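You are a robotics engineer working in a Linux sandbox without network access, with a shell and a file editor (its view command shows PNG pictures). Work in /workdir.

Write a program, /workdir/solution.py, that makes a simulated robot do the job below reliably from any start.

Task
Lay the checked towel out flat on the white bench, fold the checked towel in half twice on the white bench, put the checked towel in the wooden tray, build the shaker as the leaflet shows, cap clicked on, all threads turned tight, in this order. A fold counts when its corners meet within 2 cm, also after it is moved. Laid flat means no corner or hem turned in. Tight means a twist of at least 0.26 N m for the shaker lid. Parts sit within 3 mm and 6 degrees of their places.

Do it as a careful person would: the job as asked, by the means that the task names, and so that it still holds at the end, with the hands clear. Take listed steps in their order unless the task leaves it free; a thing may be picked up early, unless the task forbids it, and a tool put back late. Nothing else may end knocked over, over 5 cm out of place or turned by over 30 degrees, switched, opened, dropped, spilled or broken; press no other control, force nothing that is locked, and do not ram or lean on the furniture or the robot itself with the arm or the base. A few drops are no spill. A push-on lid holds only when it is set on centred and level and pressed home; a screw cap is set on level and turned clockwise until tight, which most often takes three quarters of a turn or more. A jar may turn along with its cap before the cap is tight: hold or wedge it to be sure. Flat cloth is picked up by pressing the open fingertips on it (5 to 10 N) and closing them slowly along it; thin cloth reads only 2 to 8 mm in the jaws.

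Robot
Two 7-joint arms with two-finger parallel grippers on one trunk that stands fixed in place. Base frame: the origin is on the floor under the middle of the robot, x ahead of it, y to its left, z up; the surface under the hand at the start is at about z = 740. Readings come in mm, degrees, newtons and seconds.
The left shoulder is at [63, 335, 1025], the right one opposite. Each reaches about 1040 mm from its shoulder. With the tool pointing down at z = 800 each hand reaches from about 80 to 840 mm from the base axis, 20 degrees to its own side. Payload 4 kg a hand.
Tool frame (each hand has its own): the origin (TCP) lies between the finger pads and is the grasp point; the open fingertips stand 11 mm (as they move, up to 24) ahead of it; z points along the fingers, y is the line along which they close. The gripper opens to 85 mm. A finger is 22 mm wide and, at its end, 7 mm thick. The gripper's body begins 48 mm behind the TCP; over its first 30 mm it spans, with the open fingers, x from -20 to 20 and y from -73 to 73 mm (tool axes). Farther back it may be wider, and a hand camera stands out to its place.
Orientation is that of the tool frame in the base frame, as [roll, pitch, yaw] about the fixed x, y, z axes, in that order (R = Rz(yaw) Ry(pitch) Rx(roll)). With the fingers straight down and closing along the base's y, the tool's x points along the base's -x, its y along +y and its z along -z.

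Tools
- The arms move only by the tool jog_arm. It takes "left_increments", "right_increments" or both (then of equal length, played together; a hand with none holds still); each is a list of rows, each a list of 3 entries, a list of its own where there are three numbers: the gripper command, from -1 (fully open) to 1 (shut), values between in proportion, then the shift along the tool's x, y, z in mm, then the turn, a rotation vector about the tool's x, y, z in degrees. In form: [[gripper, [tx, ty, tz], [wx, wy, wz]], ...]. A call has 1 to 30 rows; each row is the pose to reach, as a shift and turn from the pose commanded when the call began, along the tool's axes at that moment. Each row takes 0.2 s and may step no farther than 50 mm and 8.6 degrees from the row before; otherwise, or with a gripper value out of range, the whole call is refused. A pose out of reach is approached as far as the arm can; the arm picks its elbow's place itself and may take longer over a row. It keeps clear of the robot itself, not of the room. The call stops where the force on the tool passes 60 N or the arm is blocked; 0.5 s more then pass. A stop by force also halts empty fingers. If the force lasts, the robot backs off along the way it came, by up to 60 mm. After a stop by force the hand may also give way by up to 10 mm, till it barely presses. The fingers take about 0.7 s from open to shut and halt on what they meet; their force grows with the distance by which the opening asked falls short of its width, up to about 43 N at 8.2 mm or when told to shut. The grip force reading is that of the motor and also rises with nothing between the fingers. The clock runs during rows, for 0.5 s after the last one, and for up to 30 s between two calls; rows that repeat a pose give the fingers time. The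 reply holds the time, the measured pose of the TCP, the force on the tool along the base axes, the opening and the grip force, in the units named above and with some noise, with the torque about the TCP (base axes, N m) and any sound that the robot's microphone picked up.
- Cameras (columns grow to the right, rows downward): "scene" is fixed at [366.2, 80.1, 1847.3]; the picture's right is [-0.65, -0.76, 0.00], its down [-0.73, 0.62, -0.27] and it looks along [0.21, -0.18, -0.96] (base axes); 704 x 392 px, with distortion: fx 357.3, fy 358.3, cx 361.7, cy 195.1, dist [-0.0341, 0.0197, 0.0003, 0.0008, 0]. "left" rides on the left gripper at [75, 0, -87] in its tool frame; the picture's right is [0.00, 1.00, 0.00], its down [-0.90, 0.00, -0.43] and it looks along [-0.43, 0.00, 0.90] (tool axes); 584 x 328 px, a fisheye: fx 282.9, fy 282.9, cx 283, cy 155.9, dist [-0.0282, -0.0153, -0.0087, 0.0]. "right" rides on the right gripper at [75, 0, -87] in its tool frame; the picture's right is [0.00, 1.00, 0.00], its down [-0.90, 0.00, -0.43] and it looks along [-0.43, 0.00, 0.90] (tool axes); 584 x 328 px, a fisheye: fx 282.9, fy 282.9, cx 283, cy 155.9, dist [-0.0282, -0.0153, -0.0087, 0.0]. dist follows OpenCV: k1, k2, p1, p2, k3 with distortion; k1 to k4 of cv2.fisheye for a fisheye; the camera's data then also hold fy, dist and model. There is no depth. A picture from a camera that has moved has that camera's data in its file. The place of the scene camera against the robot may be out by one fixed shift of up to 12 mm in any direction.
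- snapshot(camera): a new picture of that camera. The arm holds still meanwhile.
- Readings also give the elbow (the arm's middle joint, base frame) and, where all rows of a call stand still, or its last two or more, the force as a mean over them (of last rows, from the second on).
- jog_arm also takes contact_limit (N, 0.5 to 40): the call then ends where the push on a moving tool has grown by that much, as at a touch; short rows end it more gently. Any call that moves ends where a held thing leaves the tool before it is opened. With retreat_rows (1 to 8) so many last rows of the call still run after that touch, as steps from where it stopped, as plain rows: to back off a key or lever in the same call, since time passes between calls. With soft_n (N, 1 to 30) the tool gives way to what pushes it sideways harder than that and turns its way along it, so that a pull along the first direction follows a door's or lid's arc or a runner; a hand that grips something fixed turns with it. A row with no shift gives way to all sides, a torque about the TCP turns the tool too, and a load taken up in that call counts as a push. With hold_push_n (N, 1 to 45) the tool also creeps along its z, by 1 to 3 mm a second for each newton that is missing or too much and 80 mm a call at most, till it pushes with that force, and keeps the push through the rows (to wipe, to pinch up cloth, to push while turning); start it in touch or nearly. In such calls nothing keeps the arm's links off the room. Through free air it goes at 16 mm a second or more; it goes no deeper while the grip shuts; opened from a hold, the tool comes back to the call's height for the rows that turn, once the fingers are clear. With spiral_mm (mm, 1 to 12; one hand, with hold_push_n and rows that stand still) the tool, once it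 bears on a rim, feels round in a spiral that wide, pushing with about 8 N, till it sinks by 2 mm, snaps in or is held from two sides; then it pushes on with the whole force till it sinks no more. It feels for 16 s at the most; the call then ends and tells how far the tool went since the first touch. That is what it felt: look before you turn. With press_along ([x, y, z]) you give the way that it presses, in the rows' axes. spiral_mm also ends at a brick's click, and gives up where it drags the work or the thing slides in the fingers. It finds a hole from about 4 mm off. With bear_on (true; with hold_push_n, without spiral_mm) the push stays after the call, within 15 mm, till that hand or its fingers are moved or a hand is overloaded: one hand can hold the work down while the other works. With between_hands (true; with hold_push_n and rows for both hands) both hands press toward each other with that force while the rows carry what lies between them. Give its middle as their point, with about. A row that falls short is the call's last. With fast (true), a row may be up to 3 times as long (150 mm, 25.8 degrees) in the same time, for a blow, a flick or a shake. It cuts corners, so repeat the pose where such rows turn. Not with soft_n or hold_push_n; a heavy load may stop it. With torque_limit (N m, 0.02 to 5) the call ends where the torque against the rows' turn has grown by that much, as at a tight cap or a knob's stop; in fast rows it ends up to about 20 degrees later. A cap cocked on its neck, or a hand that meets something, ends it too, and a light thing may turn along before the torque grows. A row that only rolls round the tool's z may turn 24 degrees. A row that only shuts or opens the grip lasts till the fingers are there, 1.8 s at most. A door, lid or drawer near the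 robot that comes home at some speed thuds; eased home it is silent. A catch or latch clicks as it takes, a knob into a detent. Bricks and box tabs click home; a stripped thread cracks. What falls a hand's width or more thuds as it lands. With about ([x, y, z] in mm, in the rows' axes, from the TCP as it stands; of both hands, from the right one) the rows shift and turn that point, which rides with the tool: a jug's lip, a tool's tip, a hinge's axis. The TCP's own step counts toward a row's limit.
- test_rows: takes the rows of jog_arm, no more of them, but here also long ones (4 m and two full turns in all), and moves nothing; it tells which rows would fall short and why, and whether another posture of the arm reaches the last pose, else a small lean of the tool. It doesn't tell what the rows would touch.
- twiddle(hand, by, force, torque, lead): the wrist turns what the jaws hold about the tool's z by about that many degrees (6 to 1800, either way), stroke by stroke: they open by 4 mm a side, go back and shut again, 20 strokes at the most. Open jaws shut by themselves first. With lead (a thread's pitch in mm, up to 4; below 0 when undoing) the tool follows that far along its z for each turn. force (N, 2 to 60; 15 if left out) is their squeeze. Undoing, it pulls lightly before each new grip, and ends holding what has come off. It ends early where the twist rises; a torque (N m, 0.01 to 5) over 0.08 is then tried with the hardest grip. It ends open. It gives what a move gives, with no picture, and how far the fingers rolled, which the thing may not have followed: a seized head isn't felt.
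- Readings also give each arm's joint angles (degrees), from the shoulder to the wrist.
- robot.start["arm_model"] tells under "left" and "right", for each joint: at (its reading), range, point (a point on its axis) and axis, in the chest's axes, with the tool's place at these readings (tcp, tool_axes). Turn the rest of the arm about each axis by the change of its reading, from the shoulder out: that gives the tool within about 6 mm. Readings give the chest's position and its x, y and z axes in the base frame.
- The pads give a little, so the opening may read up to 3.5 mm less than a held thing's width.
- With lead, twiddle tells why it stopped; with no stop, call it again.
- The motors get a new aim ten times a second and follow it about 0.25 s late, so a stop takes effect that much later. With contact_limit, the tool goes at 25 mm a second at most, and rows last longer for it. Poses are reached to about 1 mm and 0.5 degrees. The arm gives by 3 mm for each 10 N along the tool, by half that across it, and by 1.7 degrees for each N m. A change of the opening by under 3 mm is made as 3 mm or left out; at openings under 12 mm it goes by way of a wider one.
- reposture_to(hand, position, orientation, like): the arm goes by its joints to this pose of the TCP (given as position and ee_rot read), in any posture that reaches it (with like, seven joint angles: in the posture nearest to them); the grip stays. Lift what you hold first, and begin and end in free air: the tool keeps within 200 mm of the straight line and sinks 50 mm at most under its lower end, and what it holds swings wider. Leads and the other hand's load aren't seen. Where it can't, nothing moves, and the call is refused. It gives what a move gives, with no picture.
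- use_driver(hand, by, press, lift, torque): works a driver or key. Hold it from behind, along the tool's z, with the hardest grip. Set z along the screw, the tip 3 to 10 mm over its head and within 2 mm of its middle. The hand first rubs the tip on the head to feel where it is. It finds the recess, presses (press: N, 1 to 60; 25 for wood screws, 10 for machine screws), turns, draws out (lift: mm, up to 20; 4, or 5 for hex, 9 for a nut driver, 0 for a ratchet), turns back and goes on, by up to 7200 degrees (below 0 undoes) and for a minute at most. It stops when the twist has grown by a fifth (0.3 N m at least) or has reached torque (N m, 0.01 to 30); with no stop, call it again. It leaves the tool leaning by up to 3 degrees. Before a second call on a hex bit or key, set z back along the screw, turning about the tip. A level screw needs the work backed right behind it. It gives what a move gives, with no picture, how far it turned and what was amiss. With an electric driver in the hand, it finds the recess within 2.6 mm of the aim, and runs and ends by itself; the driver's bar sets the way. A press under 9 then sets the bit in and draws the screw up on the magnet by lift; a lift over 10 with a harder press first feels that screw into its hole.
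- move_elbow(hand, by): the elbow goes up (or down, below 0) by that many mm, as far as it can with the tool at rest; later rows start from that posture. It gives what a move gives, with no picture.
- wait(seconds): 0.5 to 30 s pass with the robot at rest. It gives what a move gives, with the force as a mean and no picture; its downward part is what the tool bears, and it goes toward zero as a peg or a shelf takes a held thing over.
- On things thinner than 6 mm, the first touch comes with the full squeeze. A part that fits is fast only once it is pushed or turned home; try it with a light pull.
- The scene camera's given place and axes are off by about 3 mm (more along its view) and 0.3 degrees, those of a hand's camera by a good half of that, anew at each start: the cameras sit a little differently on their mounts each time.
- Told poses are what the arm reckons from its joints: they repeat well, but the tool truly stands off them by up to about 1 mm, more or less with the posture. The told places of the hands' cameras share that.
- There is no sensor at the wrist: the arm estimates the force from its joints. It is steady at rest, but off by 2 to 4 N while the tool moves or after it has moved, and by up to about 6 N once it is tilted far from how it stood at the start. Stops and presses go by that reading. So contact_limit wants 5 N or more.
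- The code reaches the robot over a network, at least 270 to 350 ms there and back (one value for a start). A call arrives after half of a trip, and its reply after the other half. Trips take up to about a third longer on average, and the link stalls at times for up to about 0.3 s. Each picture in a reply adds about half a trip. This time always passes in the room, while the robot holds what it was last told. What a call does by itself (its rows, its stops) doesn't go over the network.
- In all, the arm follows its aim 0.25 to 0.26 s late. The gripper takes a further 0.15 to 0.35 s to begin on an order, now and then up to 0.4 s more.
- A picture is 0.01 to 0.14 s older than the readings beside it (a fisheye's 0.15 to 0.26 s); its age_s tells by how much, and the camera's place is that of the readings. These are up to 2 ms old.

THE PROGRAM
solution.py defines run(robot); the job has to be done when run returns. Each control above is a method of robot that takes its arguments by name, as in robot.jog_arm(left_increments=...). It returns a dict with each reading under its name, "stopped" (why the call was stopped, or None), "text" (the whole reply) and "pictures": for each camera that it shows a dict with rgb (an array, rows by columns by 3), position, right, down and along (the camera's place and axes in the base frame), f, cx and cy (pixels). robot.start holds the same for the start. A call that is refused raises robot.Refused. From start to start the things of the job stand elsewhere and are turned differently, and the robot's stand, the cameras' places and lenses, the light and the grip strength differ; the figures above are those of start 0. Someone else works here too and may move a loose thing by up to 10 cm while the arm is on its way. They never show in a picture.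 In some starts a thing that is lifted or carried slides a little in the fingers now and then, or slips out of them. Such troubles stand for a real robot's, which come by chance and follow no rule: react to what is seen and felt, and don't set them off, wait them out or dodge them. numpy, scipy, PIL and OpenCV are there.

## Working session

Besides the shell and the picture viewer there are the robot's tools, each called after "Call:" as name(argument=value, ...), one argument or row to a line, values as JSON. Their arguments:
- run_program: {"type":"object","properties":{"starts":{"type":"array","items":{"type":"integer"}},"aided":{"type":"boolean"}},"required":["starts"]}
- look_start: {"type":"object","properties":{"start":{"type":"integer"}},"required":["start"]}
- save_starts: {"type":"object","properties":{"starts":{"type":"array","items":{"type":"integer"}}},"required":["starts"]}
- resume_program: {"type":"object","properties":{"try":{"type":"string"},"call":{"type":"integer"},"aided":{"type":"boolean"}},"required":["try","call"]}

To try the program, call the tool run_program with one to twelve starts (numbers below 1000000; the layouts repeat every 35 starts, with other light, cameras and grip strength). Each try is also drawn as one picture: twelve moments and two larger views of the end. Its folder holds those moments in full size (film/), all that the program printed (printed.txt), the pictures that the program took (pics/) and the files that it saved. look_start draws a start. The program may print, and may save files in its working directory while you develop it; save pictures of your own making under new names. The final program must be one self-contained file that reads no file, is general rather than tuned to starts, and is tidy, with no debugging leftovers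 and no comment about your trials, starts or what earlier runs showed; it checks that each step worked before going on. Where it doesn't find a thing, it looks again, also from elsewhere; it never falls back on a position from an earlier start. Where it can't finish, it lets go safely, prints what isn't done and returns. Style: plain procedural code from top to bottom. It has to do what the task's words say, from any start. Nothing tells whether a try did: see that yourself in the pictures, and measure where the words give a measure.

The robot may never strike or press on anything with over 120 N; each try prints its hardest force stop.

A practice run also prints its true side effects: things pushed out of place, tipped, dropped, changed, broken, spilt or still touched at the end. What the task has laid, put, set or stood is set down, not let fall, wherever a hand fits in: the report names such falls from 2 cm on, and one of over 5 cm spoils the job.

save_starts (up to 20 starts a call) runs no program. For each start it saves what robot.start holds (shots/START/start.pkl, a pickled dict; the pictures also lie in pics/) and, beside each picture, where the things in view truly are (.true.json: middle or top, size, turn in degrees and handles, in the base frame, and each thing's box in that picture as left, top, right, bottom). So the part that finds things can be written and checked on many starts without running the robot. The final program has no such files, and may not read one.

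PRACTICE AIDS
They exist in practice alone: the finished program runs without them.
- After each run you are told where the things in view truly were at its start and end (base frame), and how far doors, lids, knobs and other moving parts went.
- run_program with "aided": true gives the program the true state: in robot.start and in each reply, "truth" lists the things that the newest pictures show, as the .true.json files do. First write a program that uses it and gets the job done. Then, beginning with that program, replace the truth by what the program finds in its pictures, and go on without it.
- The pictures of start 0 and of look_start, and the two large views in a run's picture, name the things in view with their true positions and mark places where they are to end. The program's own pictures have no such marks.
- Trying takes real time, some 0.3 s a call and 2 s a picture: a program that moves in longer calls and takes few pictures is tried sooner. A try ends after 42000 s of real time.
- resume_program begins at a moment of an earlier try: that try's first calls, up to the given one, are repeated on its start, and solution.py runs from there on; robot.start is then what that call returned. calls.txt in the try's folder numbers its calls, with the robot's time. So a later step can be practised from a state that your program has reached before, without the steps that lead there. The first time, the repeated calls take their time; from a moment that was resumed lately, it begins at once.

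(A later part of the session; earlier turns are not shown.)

View /tmp/v1.png

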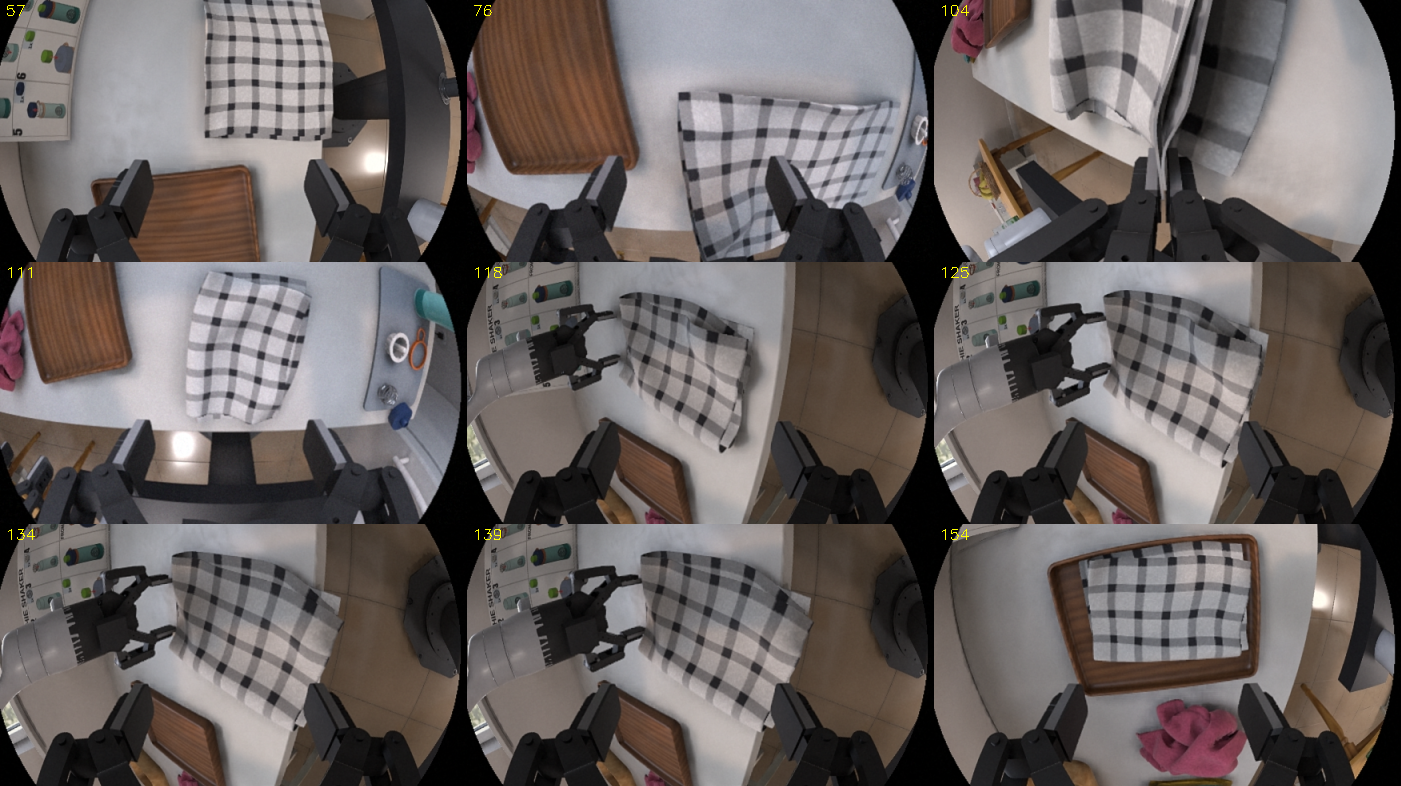

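View /workdir/runs/062_start1188/film.png

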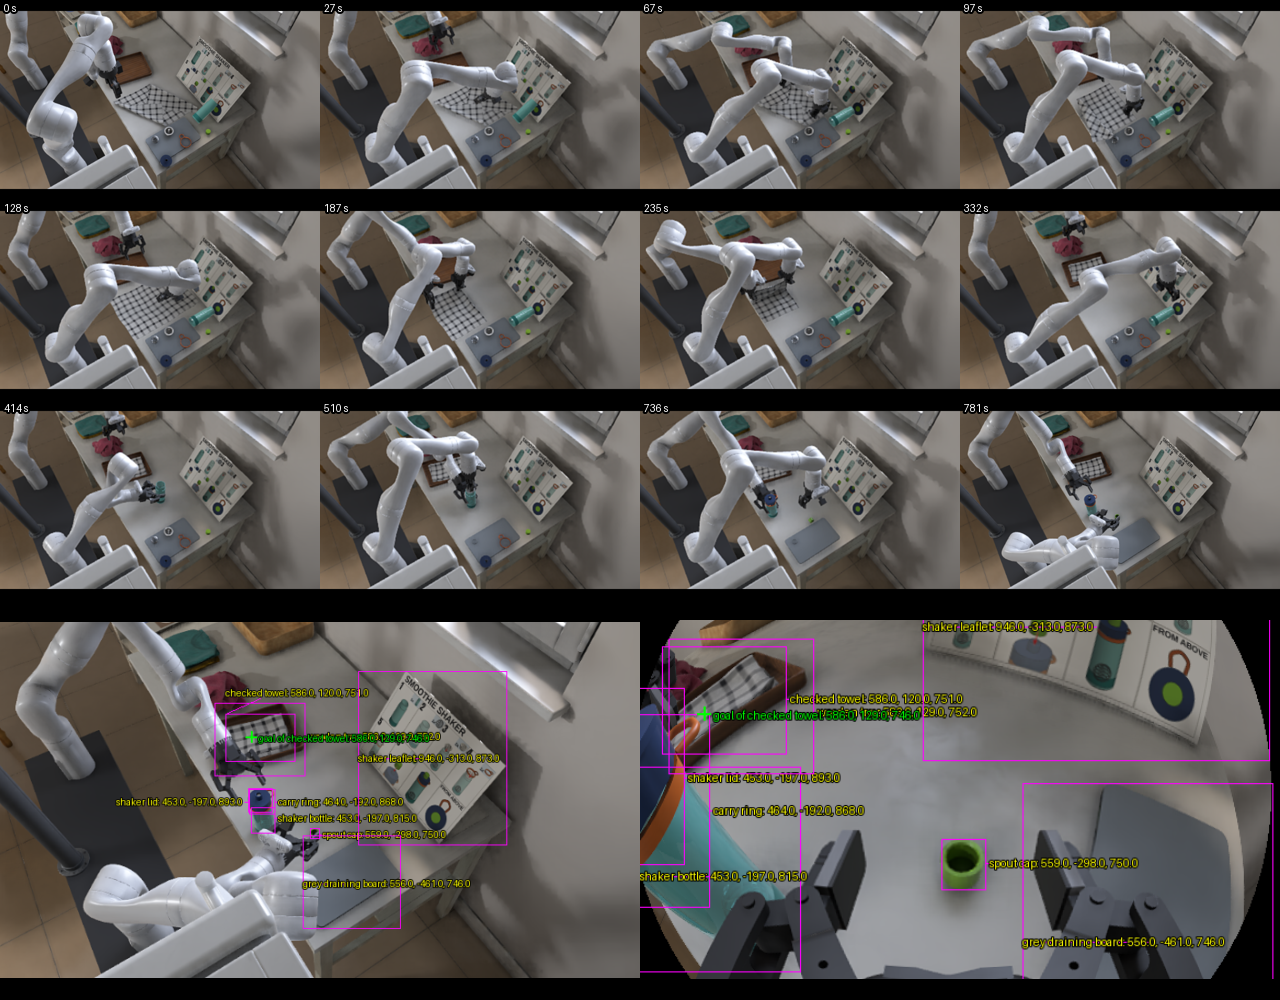

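```bash
cd /workdir; ls; ls runs | tail -20; wc -l src/*.py solution.py; cat src/variants.py; ls /tmp/*.py
```

```text
base.py
build.py
c2.py
c3.py
c4.py
cloth.py
ds.py
ed.py
elb.py
eyes.py
eyes2.py
final_035.py
final_054.py
final_062.py
ld.py
lg.sh
lg2.sh
lib0.py
mkwhich.py
mock.py
mock2.py
mont.py
old_solution_029.py
ov.py
ov2.py
pics
pv.py
runs
see.py
sh.py
shl.sh
shots
sm.py
sm2.py
sm3.py
solution.py
src
start0
t1.py
t10.py
t11.py
t12.py
t13.py
t14.py
t15.py
t16.py
t17.py
t18.py
t19.py
t2.py
t20.py
t21.py
t3.py
t4.py
t5.py
t6.py
t7.py
t8.py
t9.py
tc.py
vt.py
vt1.py
vt2.py
vt3.py
vt4.py
vt5.py
vt6.py
which.py
061_start2127
061_start2129
061_start2220
061_start3023
061_start3025
061_start3028
061_start3040
061_start3044
062_start1179
062_start1180
062_start1181
062_start1182
062_start1183
062_start1184
062_start1185
062_start1186
062_start1187
062_start1188
062_start1189
062_start1205
   251 src/a_motion.py
   392 src/b_eyes.py
   609 src/c_towel.py
   567 src/d_shaker.py
     3 src/variants.py
   154 src/z_dev.py
  1736 solution.py
  3712 total
CAP = 1e9
TOWEL_ONLY = False
VARIANTS = {}
/tmp/a1.py
/tmp/a2.py
/tmp/a3.py
/tmp/a4.py
/tmp/a5.py
/tmp/a6.py
/tmp/b1.py
/tmp/b2.py
/tmp/b3.py
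/tmp/b4.py
/tmp/b5.py
/tmp/b6.py
/tmp/b7.py
/tmp/c1.py
/tmp/c2.py
/tmp/c3.py
/tmp/c4.py
/tmp/chk.py
/tmp/d1.py
/tmp/d2.py
/tmp/d3.py
/tmp/d4.py
/tmp/d5.py
/tmp/e1.py
/tmp/e2.py
/tmp/e3.py
/tmp/e40.py
/tmp/e41.py
/tmp/e42.py
/tmp/ed36.py
/tmp/ed36b.py
/tmp/ed39.py
/tmp/ed42.py
/tmp/ed42b.py
/tmp/ed42c.py
/tmp/ed44.py
/tmp/f1.py
/tmp/f2.py
/tmp/f3.py
/tmp/f4.py
/tmp/f5.py
/tmp/f6.py
/tmp/f7.py
/tmp/f8.py
/tmp/fin.py
/tmp/fp.py
/tmp/g1.py
/tmp/h1.py
/tmp/k.py
/tmp/k1.py
/tmp/k2.py
/tmp/k3.py
/tmp/l1.py
/tmp/lat.py
/tmp/m.py
/tmp/m1.py
/tmp/m2.py
/tmp/ms.py
/tmp/n1.py
/tmp/n10.py
/tmp/n11.py
/tmp/n12.py
/tmp/n2.py
/tmp/n3.py
/tmp/n4.py
/tmp/n5.py
/tmp/n6.py
/tmp/n7.py
/tmp/n8.py
/tmp/n9.py
/tmp/names.py
/tmp/o.py
/tmp/p1.py
/tmp/p2.py
/tmp/p3.py
/tmp/p4.py
/tmp/p5.py
/tmp/p6.py
/tmp/probe.py
/tmp/q1.py
/tmp/q2.py
/tmp/q3.py
/tmp/r.py
/tmp/r1.py
/tmp/r2.py
/tmp/r3.py
/tmp/r4.py
/tmp/r5.py
/tmp/r6.py
/tmp/r7.py
/tmp/s1.py
/tmp/s2.py
/tmp/s3.py
/tmp/s4.py
/tmp/s5.py
/tmp/sol053_dev.py
/tmp/st.py
/tmp/tv.py
/tmp/tv2.py
/tmp/tv3.py
/tmp/v.py
/tmp/v1.py
/tmp/var36.py
```

```bash
cd /workdir; cat src/a_motion.py
```

```text
"""Lays the towel flat, folds it twice, puts it in the tray and builds the shaker. Units: mm, degrees, newtons."""
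import math
import re

import cv2
import numpy as np
from scipy.optimize import least_squares, minimize
from scipy.spatial.transform import Rotation

TOP = 740.0
UP = np.array([0.0, 0.0, 1.0])
HANDS = ("left", "right")
SHOULDER = {"left": np.array([63.0, 335.0, 1025.0]), "right": np.array([63.0, -335.0, 1025.0])}
UPRIGHT = (0, 0, 0)

now = {}    # the robot, its last reply, what it has heard, and the opening last asked of each hand
aim = {}    # the yaw and tilt with which each hand carries the cloth
scene = {}  # what the cameras have found


class Trouble(Exception):
    """A step has not worked."""


# ---------------------------------------------------------------- geometry

def unit(v):
    return np.array(v, float) / np.linalg.norm(v)


def heading(angle):
    return np.array([math.cos(math.radians(angle)), math.sin(math.radians(angle)), 0.0])


def bearing(v):
    return math.degrees(math.atan2(v[1], v[0]))


def left_of(v):
    return np.array([-v[1], v[0]])


def turn(vector):
    return Rotation.from_rotvec(np.asarray(vector, float), degrees=True).as_matrix()


def turn_vector(r):
    return Rotation.from_matrix(r).as_rotvec(degrees=True)


def down(yaw):
    """Fingers straight down, with the hand's camera on the side that yaw points to."""
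    return turn(UP * yaw) @ np.diag([1.0, -1.0, -1.0])


def yaw_across(direction, near):
    """The yaw nearest to near at which the fingers close along this direction."""
    return (bearing(direction) - near) % 180 - 90 + near


def tip_reach(opening):
    """How far the fingertips stand ahead of the TCP."""
    return math.sqrt(57 ** 2 - (opening / 2 - 5.5) ** 2) - 33


def wrist_span(hand, p, r):
    return np.linalg.norm(p - 309.5 * r[:, 2] - SHOULDER[hand])


def lean(hand, p, yaw, tilt=UPRIGHT, nearest=290):
    """Fingers down and tilted as asked, leant further where the wrist would be too far from the shoulder or too near."""
    axis, r, angle = heading(bearing(p - SHOULDER[hand]) - 90), turn(tilt) @ down(yaw), 0.0
    while wrist_span(hand, p, turn(axis * angle) @ r) > 720 and angle < 75:
        angle += 0.5
    while wrist_span(hand, p, turn(axis * angle) @ r) < nearest and angle > -45:
        angle -= 0.5
    return turn(axis * angle) @ r


def by_tips(hand, tips, yaw, tilt=UPRIGHT, opening=0):
    """The pose that has the point between the fingertips at tips."""
    r = lean(hand, tips + 24 * UP, yaw, tilt)
    return tips - tip_reach(opening) * r[:, 2], r, opening


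def by_finger(point, r, opening, side):
    """The pose that has the tip of one finger at this point; the other lies to this side along the tool's y."""
    return point - r[:, 2] * tip_reach(opening) + side * r[:, 1] * opening / 2, r, opening


def level_tilt(hand, tips, yaw):
    """The least tilt with which the hand reaches this place while its two fingertips stay level."""
    tilts = [heading(yaw + 90) * angle for angle in sorted(range(-15, 16), key=abs)]
    return next((tilt for tilt in tilts if wrist_span(hand, tips + 24 * UP, turn(tilt) @ down(yaw)) < 719), UPRIGHT)


def rolled(hand, tips, roll, least_pitch=0):
    """Fingers closing sideways and pointing to the left by roll."""
    for pitch in np.arange(least_pitch, 30.5, 0.5):
        tilt = turn([roll, 0, 0]) @ turn([0, pitch, 0])
        r = tilt @ down(0)
        if wrist_span(hand, tips - 24 * r[:, 2], r) >= 262:
            break
    return lean(hand, tips + 24 * UP, 0, turn_vector(tilt), 240)


def line(p0, r0, p, r, opening, step=45, count=1):
    """The poses along a straight way, in at least count rows."""
    w = turn_vector(r @ r0.T)
    count = max(count, math.ceil(np.linalg.norm(p - p0) / step), math.ceil(np.linalg.norm(w) / 7.5))
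    return [(p0 + (p - p0) * k / count, turn(w * k / count) @ r0, opening) for k in range(1, count + 1)]


def jaws_first(path):
    """The fingers follow an order later than the arm does, so they get theirs two rows early."""
    return [(p, r, later[2]) for (p, r, _), later in zip(path, path[2:] + path[-1:] * 2)]


def tool_pose(hand, angles):
    model = now["robot"].start["arm_model"][hand]
    r, p = np.eye(3), np.array(now["robot"].start["chest position"], float)
    for axis, point, at, angle in zip(model["axis"], model["point"], model["at"], angles):
        step = turn(unit(axis) * (angle - at))
        p, r = p + r @ (point - step @ point), r @ step
    return r @ model["tcp"] + p, r @ np.array(model["tool_axes"]).T


def upright_posture(hand, p, r):
    """Joint angles for this pose with the elbow up."""
    model = now["robot"].start["arm_model"][hand]
    limits = np.array(model["range"])

    def miss(angles):
        position, orientation = tool_pose(hand, angles)
        return np.r_[position - p, 5 * turn_vector(orientation @ r.T), 0.05 * angles[2]]
    best = None
    for roll in (0, 110, -110):
        first = [bearing(p - SHOULDER[hand]) * model["axis"][0][2], 25, 0, 85, 0, 70, roll]
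        fit = least_squares(miss, first, bounds=(limits[:, 0] + 3, limits[:, 1] - 3), max_nfev=40)
        if best is None or fit.cost < best.cost - 0.1:
            best = fit
        if best.cost < 0.05:
            break
    return best.x


# ---------------------------------------------------------------- readings and motion

def pos(hand):
    return np.array(now["reply"][hand + "_position"], float)


def rot(hand):
    return Rotation.from_euler("xyz", now["reply"][hand + "_ee_rot"], degrees=True).as_matrix()


def tip(hand, opening=0):
    return pos(hand) + tip_reach(opening) * rot(hand)[:, 2]


def gap(hand):
    return now["reply"][hand + "_finger_gap"]


def here(hand, opening, shift=(0, 0, 0)):
    return pos(hand) + shift, rot(hand), opening


def call(control, **arguments):
    """Runs one of the robot's controls, and gives the reason why it stopped, or an empty text."""
    now["reply"] = reply = getattr(now["robot"], control)(**arguments)
    log_reply(control, arguments, reply)  #dev
    now["heard"] += "".join(re.findall(r"heard:.*", reply["text"]))
    stopped = reply["stopped"] or ""
    if "blocked" in stopped or "passed its limit" in stopped:
        raise Trouble("an arm met something on its way")
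    return stopped


def rows_to(hand, path):
    p0, r0 = pos(hand), rot(hand)
    return [[float(np.clip(1 - opening / 42.5, -1, 1)), (r0.T @ (p - p0)).tolist(), turn_vector(r0.T @ r).tolist()]
            for p, r, opening in path]


def play(paths, **options):
    """Takes one hand or both through lists of (position, orientation, opening). Gives the reason for a stop."""
    fine = {hand: [here(hand, 0)] for hand in paths}
    for poses in zip(*paths.values()):
        count = max(len(line(*fine[hand][-1][:2], *pose, 48)) for hand, pose in zip(paths, poses))
        for hand, pose in zip(paths, poses):
            fine[hand] += line(*fine[hand][-1][:2], *pose, 48, count)
    stopped = call("jog_arm", **{hand + "_increments": rows_to(hand, path[1:31]) for hand, path in fine.items()}, **options)
    now.update({hand: path[:31][-1][2] for hand, path in fine.items()})
    done = int(re.search(r"row (\d+)|$", stopped)[1] or 30)
    still_held = "left the tool" in stopped and all(gap(hand) > 0.4 for hand in paths)
    rest = {hand: path[done + 1:] for hand, path in fine.items() if path[done + 1:]}
    if stopped and not still_held:
        return stopped
    return play(rest, **options) if rest else ""


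def move(hand, p, r=None, opening=None, step=45, **options):
    r, opening = rot(hand) if r is None else r, now[hand] if opening is None else opening
    return play({hand: line(pos(hand), rot(hand), np.array(p, float), r, opening, step)}, **options)


def glide(goals):
    """Straight ways for one hand or both, ending together."""
    play({hand: [goal] for hand, goal in goals.items()})


def swing(hand, p, r, like=None):
    """Goes to a pose by the joints, and ends near these joint angles, or else with the elbow up."""
    p = np.array(p, float)
    try:
        call("reposture_to", hand=hand, position=p.tolist(), like=like or upright_posture(hand, p, r).tolist(),
             orientation=Rotation.from_matrix(r).as_euler("xyz", degrees=True).tolist())
    except now["robot"].Refused:
        log("    >> REFUSED swing", hand, p.round())  #dev
        move(hand, p, r)


def draw_elbow_in():
    """A right elbow that stands outward may be close to furniture: the whole arm turns inward before it does anything else."""
    elbow, angles = now["reply"]["right_elbow"] - SHOULDER["right"], now["reply"]["right_joint angles"]
    if elbow[1] < -15:
        by = min(35, 5 - bearing(elbow))
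        about = turn(UP * by)
        swing("right", SHOULDER["right"] + about @ (pos("right") - SHOULDER["right"]), about @ rot("right"), [angles[0] + by, *angles[1:]])
    if angles[1] < 0:
        call("move_elbow", hand="right", by=120)


def jaws(hand, opening):
    play({hand: [here(hand, opening)]})


def sink(hand, z, limit=6):
    """Goes gently down to this height. Tells whether it touched something on the way."""
    return "changed by" in move(hand, np.r_[pos(hand)[:2], z], step=2.5, contact_limit=limit)


def bear(paths, newtons, **options):
    """Presses with this force over and above what the hands read in free air."""
    idle = np.mean([now["reply"][hand + "_force"][2] for hand in paths])
    return play(paths, hold_push_n=float(np.clip(newtons + idle, max(4, newtons - 3), min(45, newtons + 8))), **options)


def downward(hand):
    return (-rot(hand)[2]).tolist()
```

```bash
cd /workdir; cat src/d_shaker.py
```

```text
# ---------------------------------------------------------------- the shaker's parts

# Width in the jaws, opening to come down with, radius; over the part's foot: where the fingertips meet something, where they hold.
PARTS = {"strainer": (9.3, 24, 27, 22, 24), "ball": (39, 60, 21, 0, 5), "ring": (60, 80, 32, 0, 1.5),
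         "lid": (60.5, 80, 32, 0, 5), "cap": (26.7, 48, 15, 0, 6)}
# Height of a part's foot over the bench when it has been set on, how much more means that it stands on a rim, spirals to try then.
SEATS = {"strainer": (129, 14, (5, 8)), "ring": (124.5, 14, ()), "lid": (143, 3, (5,)), "cap": (157.5, 4, (5, 8))}
RIM = 151  # height of the bottle's mouth
# Where the right hand looks over the parts: ahead of the bench's edge, to the left of the towel's middle, pitch.
LOOKOUTS = ((160, -223, 0), (290, -263, -20), (130, -70, 0), (320, -90, -10), (90, -330, 0))

loose = {}  # the parts still to be put in, and where they were last seen
misses = {}  # how often a part would not go on


def open_bench(name):
    """A test for the points where this part may lie."""
    taken = [(loose["strainer"], 35)] if name == "ball" and loose.get("strainer") is not None else []
    if scene.get("held"):
        taken += [(scene["work"] + [0, y], radius) for y, radius in ((0, 45), (70, 80), (150, 90))]
    taken += [(p, 22) for p in scene["outline"][::60]]
    rim = tray_rim(-50, 600)

    def test(points):
        x, y = points[..., 0], points[..., 1]
        far = np.maximum(scene["foot"](y) + 10, scene["edge"] + 410) if name in PARTS else scene["edge"] + 450
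        good = (x > scene["edge"] - 5) & (x < far) & (y < rim - 10)
        for (a, b), radius in taken:
            good &= (x - a) ** 2 + (y - b) ** 2 > radius ** 2
        return good
    return test


def note_parts(pics):
    centre = np.array([scene["edge"] + 215, scene["middle"][1] - 170])
    for name in loose:
        test = open_bench(name)
        place, score = max((spot(pic, name, centre, 330, allowed=test) for pic in pics), key=lambda found: found[1])
        loose[name] = place if score >= 1 else None
        log("    >> seen", name, place.round(), round(float(score), 1))  #dev
    if not scene.get("held"):
        scene["bottle"] = bottle_pose(pics, centre, 330, open_bench("bottle"))
        log("    >> seen bottle", scene["bottle"])  #dev


def fly(p, yaw=0, tilt=UPRIGHT):
    """Takes the empty right hand to a place, over the top of everything."""
    r = lean("right", p, yaw, tilt)
    if np.linalg.norm((p - pos("right"))[:2]) > 130 or np.linalg.norm(turn_vector(r @ rot("right").T)) > 25:
        if pos("right")[2] < TOP + 215:
            move("right", np.r_[pos("right")[:2], TOP + 230])
        above = np.r_[p[:2], max(p[2], TOP + 230)]
        swing("right", above, lean("right", above, yaw, tilt))
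    move("right", p, r, 85)


def survey(wanted=None):
    """Looks over the parts from two places, and from more as long as the wanted one is not seen."""
    pics = []
    for x, y, pitch in LOOKOUTS:
        fly(np.array([scene["edge"] + x, scene["middle"][1] + y, TOP + 270]), 0, (0, pitch, 0))
        mark("survey")  #dev
        pics.append(snap("right"))
        if len(pics) >= 2:
            note_parts(pics)
            if wanted is None or dict(loose, bottle=scene["bottle"])[wanted] is not None:
                return pics
    raise Trouble(f"the {wanted} was not found")


def locate(name):
    """Looks at a part from right above it, and gives that picture."""
    for _ in range(6):
        if loose[name] is None:
            survey(name)
        guess = loose[name]
        if scene.get("held") and np.linalg.norm(guess - scene["work"]) < 110:
            step_aside(guess)
        fly(np.r_[guess, TOP + 190])
        mark("close " + name)  #dev
        pic = snap("right")
        place, score = spot(pic, name, guess, 110, allowed=open_bench(name))
        log("    >> close", name, (place - scene["bias"]).round(1), round(float(score), 1))  #dev
        loose[name] = place - scene["bias"] if score >= 1 else None
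        if score >= 1 and np.linalg.norm(place - guess) < 25:
            return pic
    raise Trouble(f"the {name} was not found")


def obstacles(*but):
    """What stands about on the bench, as (place, radius, top)."""
    things = [(place, PARTS[name][2] + 22 * (name == "ring"), TOP + 48) for name, place in loose.items() if place is not None and name not in but]
    if scene["bottle"] and "bottle" not in but:
        middle, tilt, _ = scene["bottle"]
        things.append((middle[:2], 34 if tilt < 20 else 80, TOP + 174))
    return things


def lowest(place, r, drop, things):
    """The lowest height at which the right hand, with a load that reaches down by drop, clears everything here."""
    outline = ((place, 48, -drop), (place, 78, 30), (place + 75 * r[:2, 0], 38, 55))
    return max([TOP + 21 + drop] + [top + 10 - under for centre, radius, top in things for p, reach, under in outline
                                    if np.linalg.norm(p - centre) < radius + reach])


def free_yaw(centre, opening, things, tried):
    """The least turn of the hand, away from those tried, at which its fingers, and beside the bottle its body, have room."""
    def room(yaw):
        ahead, across = heading(yaw)[:2], heading(yaw + 90)[:2]
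        fingers = [(centre + side * across * (opening / 2 + s), 12) for side in (1, -1) for s in (0, 12)]
        body = [(centre + side * across * 55, 22) for side in (1, -1)] + [(centre + 75 * ahead, 35)]
        return min([6] + [np.linalg.norm(p - place) - radius - reach for place, radius, top in things
                          for p, reach in fingers + body * (top > TOP + 60)])
    return max(range(-90, 91, 10), key=lambda yaw: room(yaw) - abs(yaw) / 30 - sum(9 * heading(yaw - t)[0] ** 16 for t in tried))


def grasp(name):
    """Feels for the surface beside a part and takes the part. Gives the TCP's place as seen from the middle of its foot."""
    width, opening, _, met, held = PARTS[name]
    tried = []
    for _ in range(6):
        pic, centre, things = locate(name), loose[name], obstacles(name, "ring" if name == "ball" else None)
        loop = [(centre + 44 * heading(loop_heading(pic, centre, TOP + 12))[:2], 24, TOP)] if name == "ring" else []
        scene["tilt"], az = cap_pose(pic, centre + scene["bias"]) if name == "cap" else (0, 0)
        yaw = az if scene["tilt"] == 90 else free_yaw(centre, opening, things + loop, tried)
        r = lean("right", np.r_[centre, TOP + 70], yaw)
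        place, reach = centre - 10 * r[:2, 2], tip_reach(opening)
        if abs(yaw) > 25:
            swing("right", np.r_[place, TOP + 200], r)
        move("right", np.r_[place, max(TOP + 58 + reach, lowest(place, r, reach, things))], r, opening)
        touched = sink("right", TOP - 7 + met + reach)
        level = pos("right")[2] - reach - met
        log("    >> touch", name, yaw, touched, round(level, 1))  #dev
        if touched and level < TOP + (19 if name == "ball" else 12):
            play({"right": [(np.r_[place, level + held + tip_reach(width)], r, opening)] * 2})
            jaws("right", 0)
            log("    >> got", name, gap("right"))  #dev
            if holds(name):
                return pos("right") - np.r_[centre, level - 20 * by_wall(name)]
            jaws("right", opening)
        tried.append(yaw)
        move("right", np.r_[place, TOP + 190])
    raise Trouble(f"the {name} could not be picked up")


def by_wall(name):
    """Whether one finger has gone inside the ring, as it does where the ring lies askew. The ring then hangs lower."""
    return name == "ring" and 3 < gap("right") < 8


def holds(name):
    width, slack = (60, 6) if name == "bottle" else (PARTS[name][0], 9 if name == "ball" else 4.5)
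    return abs(gap("right") - width) < slack or by_wall(name)


def bring(name, grip, place):
    """Carries a part low over the bench to above this place. Tells whether it is still in the fingers."""
    start, r, things = pos("right")[:2], rot("right"), obstacles(name)
    stops = np.linspace(start, place + grip[:2], 2 + int(np.linalg.norm(place + grip[:2] - start) / 22))
    heights = [lowest(p, r, grip[2], things) for p in stops]
    way = [np.r_[p, max(heights[max(k - 1, 0):k + 3])] for k, p in enumerate(stops)] + [np.r_[stops[-1], heights[-1]]] * 2
    way[0][2] = max(way[0][2], pos("right")[2])
    play({"right": [(p, r, 0) for p in way]})
    if holds(name):
        return True
    log("    >> SLIPPED", name)  #dev
    if name in loose:
        loose[name] = pos("right")[:2] if pos("right")[2] - grip[2] < TOP + 70 else None
    rise()
    return False


def rise(z=TOP + 230):
    move("right", np.r_[pos("right")[:2], max(z, pos("right")[2])], step=30)


def set_down(name, grip, place):
    if bring(name, grip, place):
        sink("right", TOP + 10)
        jaws("right", PARTS[name][1])
        loose[name] = place
        rise(TOP + 190)


def free_place(pics, near):
    """An even, empty place among the parts."""
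    points = grid((scene["edge"] + 200, scene["middle"][1] - 265), 190, TOP + 4, 2.0)
    steps = [np.hypot(*np.gradient(cv2.GaussianBlur(np.log(sample(pic, points)[..., 0] + 0.1), (7, 7), 0))) for pic in pics]
    seen = np.isfinite(steps)
    even = seen.any(0) & (np.where(seen, steps, 0).sum(0) < 0.025 * seen.sum(0))
    room = np.minimum(2 * cv2.distanceTransform(np.uint8(even), cv2.DIST_L2, 3), 42)
    for place, radius, _ in obstacles():
        room += np.minimum(np.linalg.norm(points[..., :2] - place, axis=-1) - radius - 50, 0)
    inside = (abs(points[..., 0] - scene["edge"] - 250) < 125) & (abs(points[..., 1] - points[..., 1].mean()) < 55)
    score = np.where(inside, room - np.linalg.norm(points[..., :2] - near, axis=-1) / 60, -999)
    return points[np.unravel_index(score.argmax(), score.shape)][:2]


def make_room(pics):
    """Moves the parts that lie where the towel is to be spread. Tells whether the hand went over to them."""
    def in_the_way():
        return [name for name, place in loose.items() if place is not None and place[1] > scene["middle"][1] - WIDE / 2 - 28]
    note_parts(pics)
    if not in_the_way():
        return False
    move("left", pos("left") + [0, 100, 0])
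    pics = survey()
    for _ in range(4):
        for name in in_the_way():
            place = free_place(pics, loose[name])
            log("    >> clear", name, place)  #dev
            set_down(name, grasp(name), place)
    rise()
    return True


# ---------------------------------------------------------------- the bottle

def locate_bottle():
    for _ in range(6):
        if scene["bottle"] is None:
            survey("bottle")
        guess = scene["bottle"][0][:2]
        fly(np.r_[guess, TOP + 250])
        mark("close bottle")  #dev
        scene["bottle"] = bottle_pose([snap("right")], guess, 180, open_bench("bottle"))
        log("    >> close bottle", scene["bottle"])  #dev
        if scene["bottle"] and np.linalg.norm(scene["bottle"][0][:2] - guess) < 30:
            return scene["bottle"]
    raise Trouble("the bottle was not found")


def raise_bottle(middle, tilt, az):
    """Stands a toppled bottle up. Where the hand can't get at it for that, it lays it nearer, with its mouth ahead."""
    p, yaw = middle + 12 * bottle_axis(tilt, az), float(np.clip(az, -160, 170))
    for pitch in np.arange(tilt - (58 if abs(az) < 60 else 90), -41, -1):
        r = turn(UP * yaw) @ turn([0, pitch, 0]) @ down(0)
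        if wrist_span("right", p, r) < 716:
            break
    slant, (x, y) = tilt - pitch, scene["work"]
    swing("right", p - 70 * r[:, 2] + 70 * UP, r)
    move("right", p - 70 * r[:, 2], r, 85)
    move("right", p - 2 * r[:, 2], step=15, contact_limit=12)
    jaws("right", 0)
    if slant < 76:
        place, height, r = np.array([max(x + 60, 560), y]), 87, turn(UP * -10) @ turn([0, -slant, 0]) @ down(0)
    else:
        place, height, r = np.array([min(x, 520), y - 20]), 31, turn([0, 90 - slant, 0]) @ down(0)
    log("    >> raise", slant, pitch, yaw, gap("right"))  #dev
    if holds("bottle"):
        move("right", p + [-25, 0, 90], step=20)
    if holds("bottle"):
        swing("right", np.r_[place, TOP + 160], r)
    if holds("bottle"):
        move("right", np.r_[place, TOP + height + 16], step=20)
        sink("right", TOP + height - 12)
    scene["bottle"] = (pos("right"), 0, 0)
    jaws("right", 85)
    move("right", pos("right") - 60 * rot("right")[:, 2] + 10 * UP, step=20)
    rise(TOP + 260)


def shift_bottle(centre):
    """Carries the standing bottle to the work place. Tells whether it got there."""
    r = lean("right", np.r_[centre, TOP + 185], 0)
    move("right", np.r_[centre, TOP + 185], r)
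    if not move("right", np.r_[centre, TOP + 118], step=15, contact_limit=10):
        jaws("right", 0)
    there = holds("bottle") and bring("bottle", np.array([0, 0, 118]), scene["work"]) and sink("right", TOP + 100)
    scene["bottle"] = (pos("right"), 0, 0)
    jaws("right", 85)
    rise(TOP + 250)
    return there


def hold_bottle():
    """The left hand takes the bottle from the side. Tells whether it has it."""
    r = turn(heading(-175) * 60) @ down(95)
    p = np.r_[scene["work"] - 6 * heading(-85)[:2], TOP + 63]
    swing("left", np.r_[scene["work"] + [0, 190], TOP + 190], r)
    move("left", p - 80 * r[:, 2], r, 85)
    move("left", p, step=15)
    jaws("left", 0)
    scene["held"] = abs(gap("left") - 59) < 6
    scene["mouth"] = rot("left").T @ (np.r_[scene["work"], TOP + RIM] - pos("left"))
    if not scene["held"]:
        release_bottle()
    return scene["held"]


def follow_bottle():
    """The left arm gives way when the bottle is pushed, so the place of the bottle's mouth is reckoned from that hand."""
    scene["work"] = (pos("left") + rot("left") @ scene["mouth"])[:2]
    scene["bottle"] = (np.r_[scene["work"], TOP + 75], 0, 0)
    log("    >> work", scene["work"].round(1))  #dev
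    return scene["work"]


def step_aside(place):
    """The left hand carries the bottle away from a part that has come to lie beside it."""
    x = scene["work"][0]
    choices = np.clip([place[0] - 135, place[0] + 135], max(scene["edge"] + 70, 380), min(scene["edge"] + 340, 670))
    shift = max(choices, key=lambda to: min(abs(to - place[0]), 120) + 30 * ((to - place[0]) * (x - place[0]) > 0)) - x
    log("    >> step aside", shift)  #dev
    rise()
    play({"left": [here("left", 0, (shift * s, 0, z)) for s, z in ((0, 6), (0.25, 8), (0.5, 8), (0.75, 8), (1, 8), (1, 4), (1, 0), (1, 0))]})
    follow_bottle()


def release_bottle():
    jaws("left", 85)
    move("left", pos("left") - 110 * rot("left")[:, 2])
    move("left", pos("left") + [0, 90, 70])


def stand_bottle():
    scene.update(outline=np.empty((0, 2)), bottle=None)
    scene["work"] = np.array([min(scene["edge"] + 250, 580), min(scene["middle"][1] - 3, tray_rim(100, 400) - 170)])
    clear = np.r_[scene["work"] + [0, 380], TOP + 260]
    move("left", clear, lean("left", clear, -90), 85)
    placed = False
    for attempt in range(10):
        middle, tilt, az = locate_bottle()
        if tilt > 20:
            raise_bottle(middle, tilt, az)
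            placed = False
        elif not placed or (abs(middle[:2] - scene["work"] - [2, 1]) > [8, 4 + attempt / 2]).any():
            placed = shift_bottle(middle[:2])
        elif hold_bottle():
            follow_bottle()
            return
    raise Trouble("the bottle could not be stood up and held")


# ---------------------------------------------------------------- building the shaker

def side_place():
    """A clear place beside the bottle."""
    x, y = scene["work"] + [110, -95]
    return np.array([min(x, scene["foot"](y) - 65), y])


def tip_over(grip):
    """Sets the toppled cap down with the end that was under the camera turned up. A few such quarter turns stand it upright."""
    place, r = side_place(), turn(25 * UP) @ turn([0, -68, 0]) @ down(0)
    if bring("cap", grip, place):
        p = np.r_[place, TOP + 70] - 16 * r[:, 2]
        rise(p[2])
        swing("right", p, r)
        sink("right", TOP + 12)
        tw("tipped", "right")  #dev
        jaws("right", 48)
        move("right", pos("right") - 40 * r[:, 2] + 20 * UP, step=15)
        loose["cap"] = place
        rise()


def hook_on(grip, aside):
    """Dips one side of the ring or lid down beside the neck, draws that side against the neck and levels it there."""
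    r = rot("right")

    def pose(offset, z, tilt):
        slant = turn([0, tilt, 0]) @ turn(UP * -bearing(r[:, 0]))
        return np.r_[scene["work"] + aside + [offset, 0], TOP + RIM + z] + slant @ grip, slant @ r, 0
    dip = [(4, z, 12) for z in (20, 20, 12, 6, 3, 1.5, 1.5)] + [(offset, 1.5, 12) for offset in (2, 0, -1.5, -2.5, -2.5)]
    play({"right": [pose(*step) for step in dip + [(-2.5, 0, 8), (-2.5, -1.5, 4), (-2.5, -3, 0), (-1, -4, 0), (0, -4, 0)]]})


def seat(name, grip):
    """Lowers the held part on to the bottle, feeling round for its place if it bears on a rim. Tells whether it went in."""
    height, slack, spirals = SEATS[name]
    if name in ("ring", "lid"):
        hook_on(grip, ((0, 0), (1, 1.5), (1, -1.5), (-2, 0), (3, 0), (0, 3), (0, -3))[misses[name] % 7])
        log("    >> hooked", now["reply"]["right_force"])  #dev
    for spiral in (*spirals, 0):
        sink("right", TOP + height + grip[2] - 6)
        log("    >> seat", name, round(pos("right")[2] - grip[2], 1), ((pos("right") - grip)[:2] - scene["work"]).round(1))  #dev
        tw("seat " + name, "right")  #dev
        proud = pos("right")[2] - grip[2] - TOP - height
        if proud < slack:
            return proud > -5 and holds(name) and not by_wall(name)
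        if spiral and holds(name):
            bear({"right": [here("right", 0)] * 3}, 10, spiral_mm=spiral, press_along=downward("right"))
    return False


def take_again(name, grip):
    """Feels for a part that has left the fingers over the bottle and may lie on it. Whatever else they have met, they let be."""
    jaws("right", PARTS[name][1])
    sink("right", TOP + SEATS[name][0] + grip[2] + 2)
    jaws("right", 0)
    log("    >> AGAIN", name, gap("right"))  #dev
    if not holds(name):
        jaws("right", PARTS[name][1])


def fit(name, finish):
    """Fetches a part, brings it over the bottle and finishes it there. What may be askew is first set level on the bench."""
    misses[name] = 0
    for _ in range(9):
        grip = grasp(name)
        squeeze = now["reply"]["right_finger_force"]
        if scene["tilt"]:
            tip_over(grip)
        elif by_wall(name) or name in ("lid", "cap") and np.linalg.norm(loose[name] - side_place()) > 20:
            set_down(name, grip, side_place())
        elif bring(name, grip, follow_bottle()):
            if now["reply"]["right_finger_force"] > 0.8 * squeeze and finish(name, grip):
                del loose[name]
                rise()
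                return
            misses[name] += 1
            if name in SEATS and not holds(name):
                take_again(name, grip)
            rise(TOP + 190 + grip[2])
            set_down(name, grip, side_place())
    raise Trouble(f"the {name} could not be put on")


def drop_in(name, grip):
    if sink("right", TOP + 147 + grip[2], 8):
        return False
    jaws("right", 52)
    return True


def set_on(name, grip):
    if not seat(name, grip):
        return False
    jaws("right", PARTS[name][1] - 8)
    return True


def twist(by, **options):
    """Turns the lid stroke by stroke. Gives how far the fingers rolled, and whether the twist rose."""
    stopped = call("twiddle", hand="right", by=by, force=20, lead=math.copysign(3.5, by), **options)
    now["right"] = gap("right")
    return abs(float(re.search(r"fingers rolled: (\S+)", now["reply"]["text"])[1])), "torque" in stopped


def screw_on(name, grip):
    if not seat(name, grip):
        return False
    seated, total = pos("right"), 0
    for _ in range(2):
        rolled_by, tight = twist(1080, torque=0.42)
        total += rolled_by
        if tight:
            break
        move("right", seated)
    tw("screwed", "right")  #dev
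    if tight and total > 250:
        jaws("right", 76)
        return True
    twist(-total - 180 if tight else -180)
    jaws("right", 0)
    return False


def clicked():
    return bool(re.search("snap|click", now["heard"]))


def press_cap(place):
    """Presses on the cap with the shut fingertips, by steps up to 54 N, and gives way to what pushes them aside."""
    for _ in range(2):
        move("right", np.r_[place, TOP + 220], step=15)
    jaws("right", 0)
    sink("right", TOP + 192)
    step = -6 * UP
    for _ in range(8):
        play({"right": [here("right", 0, step * s) for s in (0.35, 0.7, 1, 1, 1)]})
        step = (0.12, 0.12, 0.28) * (now["reply"]["right_force"] - 54 * UP)
        if clicked():
            break
    tw("pressed again", "right")  #dev
    move("right", pos("right") + 40 * UP, step=5)


def click_on(name, grip):
    now["heard"] = ""
    if not seat(name, grip):
        return False
    place = (pos("right") - grip)[:2]
    bear({"right": [here("right", 0)] * 10}, 45, press_along=downward("right"))
    tw("pressed", "right")  #dev
    jaws("right", 40)
    for _ in range(3):
        if not clicked():
            press_cap(place)
    if not clicked():
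        raise Trouble("the cap was not heard to click")
    return True


def true_up_camera():
    """The strainer in the bottle's mouth is at a known place: where the camera sees it tells the camera's own error."""
    fly(np.r_[follow_bottle(), TOP + 300])
    mark("bias")  #dev
    place, score = spot(snap("right"), "strainer", scene["work"], 15, TOP + SEATS["strainer"][0])
    log("    >> bias", (place - scene["work"]).round(1), round(float(score), 1))  #dev
    if score >= 1 and np.linalg.norm(place - scene["work"]) < 6:
        scene["bias"] = place - scene["work"]


def build_shaker():
    stand_bottle()
    fit("ball", drop_in)
    fit("strainer", set_on)
    true_up_camera()
    fit("ring", set_on)
    fit("lid", screw_on)
    fit("cap", click_on)
    release_bottle()
    tw("end", "right")  #dev


# ---------------------------------------------------------------- the job

def spread_towel():
    pics = find_scene()
    if make_room(pics) | nudge_tray() | nudge_leaflet():
        pics = look_down(scene["middle"])
        scene["foot"] = leaflet_foot(pics, scene["middle"][1], scene["edge"] + 385, scene["edge"] + 560)
        log("    >> foot", [round(scene["foot"](scene["middle"][1] + y)) for y in (-156, 156)])  #dev
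    lay_flat(pics)


def let_go_safely():
    """Lowers what the hands hold till it is borne, opens them and draws them back."""
    holding = [hand for hand in HANDS if now[hand] == 0 and gap(hand) > 0.4 and not (hand == "left" and scene.get("held"))]
    hanging = [hand for hand in holding if gap(hand) < 7 and pos(hand)[2] > TOP + 170]
    try:
        if hanging:
            ahead = max(0, scene["edge"] + 250 - min(pos(hand)[0] for hand in hanging))
            glide({hand: here(hand, 0, (ahead, 0, 0)) for hand in hanging})
        for hand in holding:
            move(hand, pos(hand) - UP * max(0, tip(hand)[2] - TOP - 15), step=5, contact_limit=8)
    except (Trouble, now["robot"].Refused):
        print("What the hands hold could not be lowered all the way.")
    for hand in reversed(HANDS):
        try:
            jaws(hand, min(85, gap(hand) + 25))
            move(hand, pos(hand) - 70 * rot(hand)[:, 2] + 30 * UP, step=20)
        except (Trouble, now["robot"].Refused):
            print(f"The {hand} hand could not be drawn back.")


def run(robot):
    for memory in (now, aim, scene, loose):
        memory.clear()
    now.update(robot=robot, reply=robot.start, heard="", left=85, right=85)
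    scene.update(bias=np.zeros(2))
    loose.update(dict.fromkeys(PARTS))
    steps = [("laying the towel flat", spread_towel), ("the first fold", fold_across), ("the second fold", fold_along),
             ("putting the towel in the tray", put_in_tray), ("building the shaker", build_shaker)]
    return dev_run(steps)  #dev
    for k, (_, step) in enumerate(steps):
        try:
            step()
        except (Trouble, robot.Refused) as trouble:
            let_go_safely()
            print(f"Stopped: {trouble}. Not done: {', '.join(name for name, _ in steps[k:])}.")
            return
    print("The towel lies folded in the tray and the shaker is built.")
```

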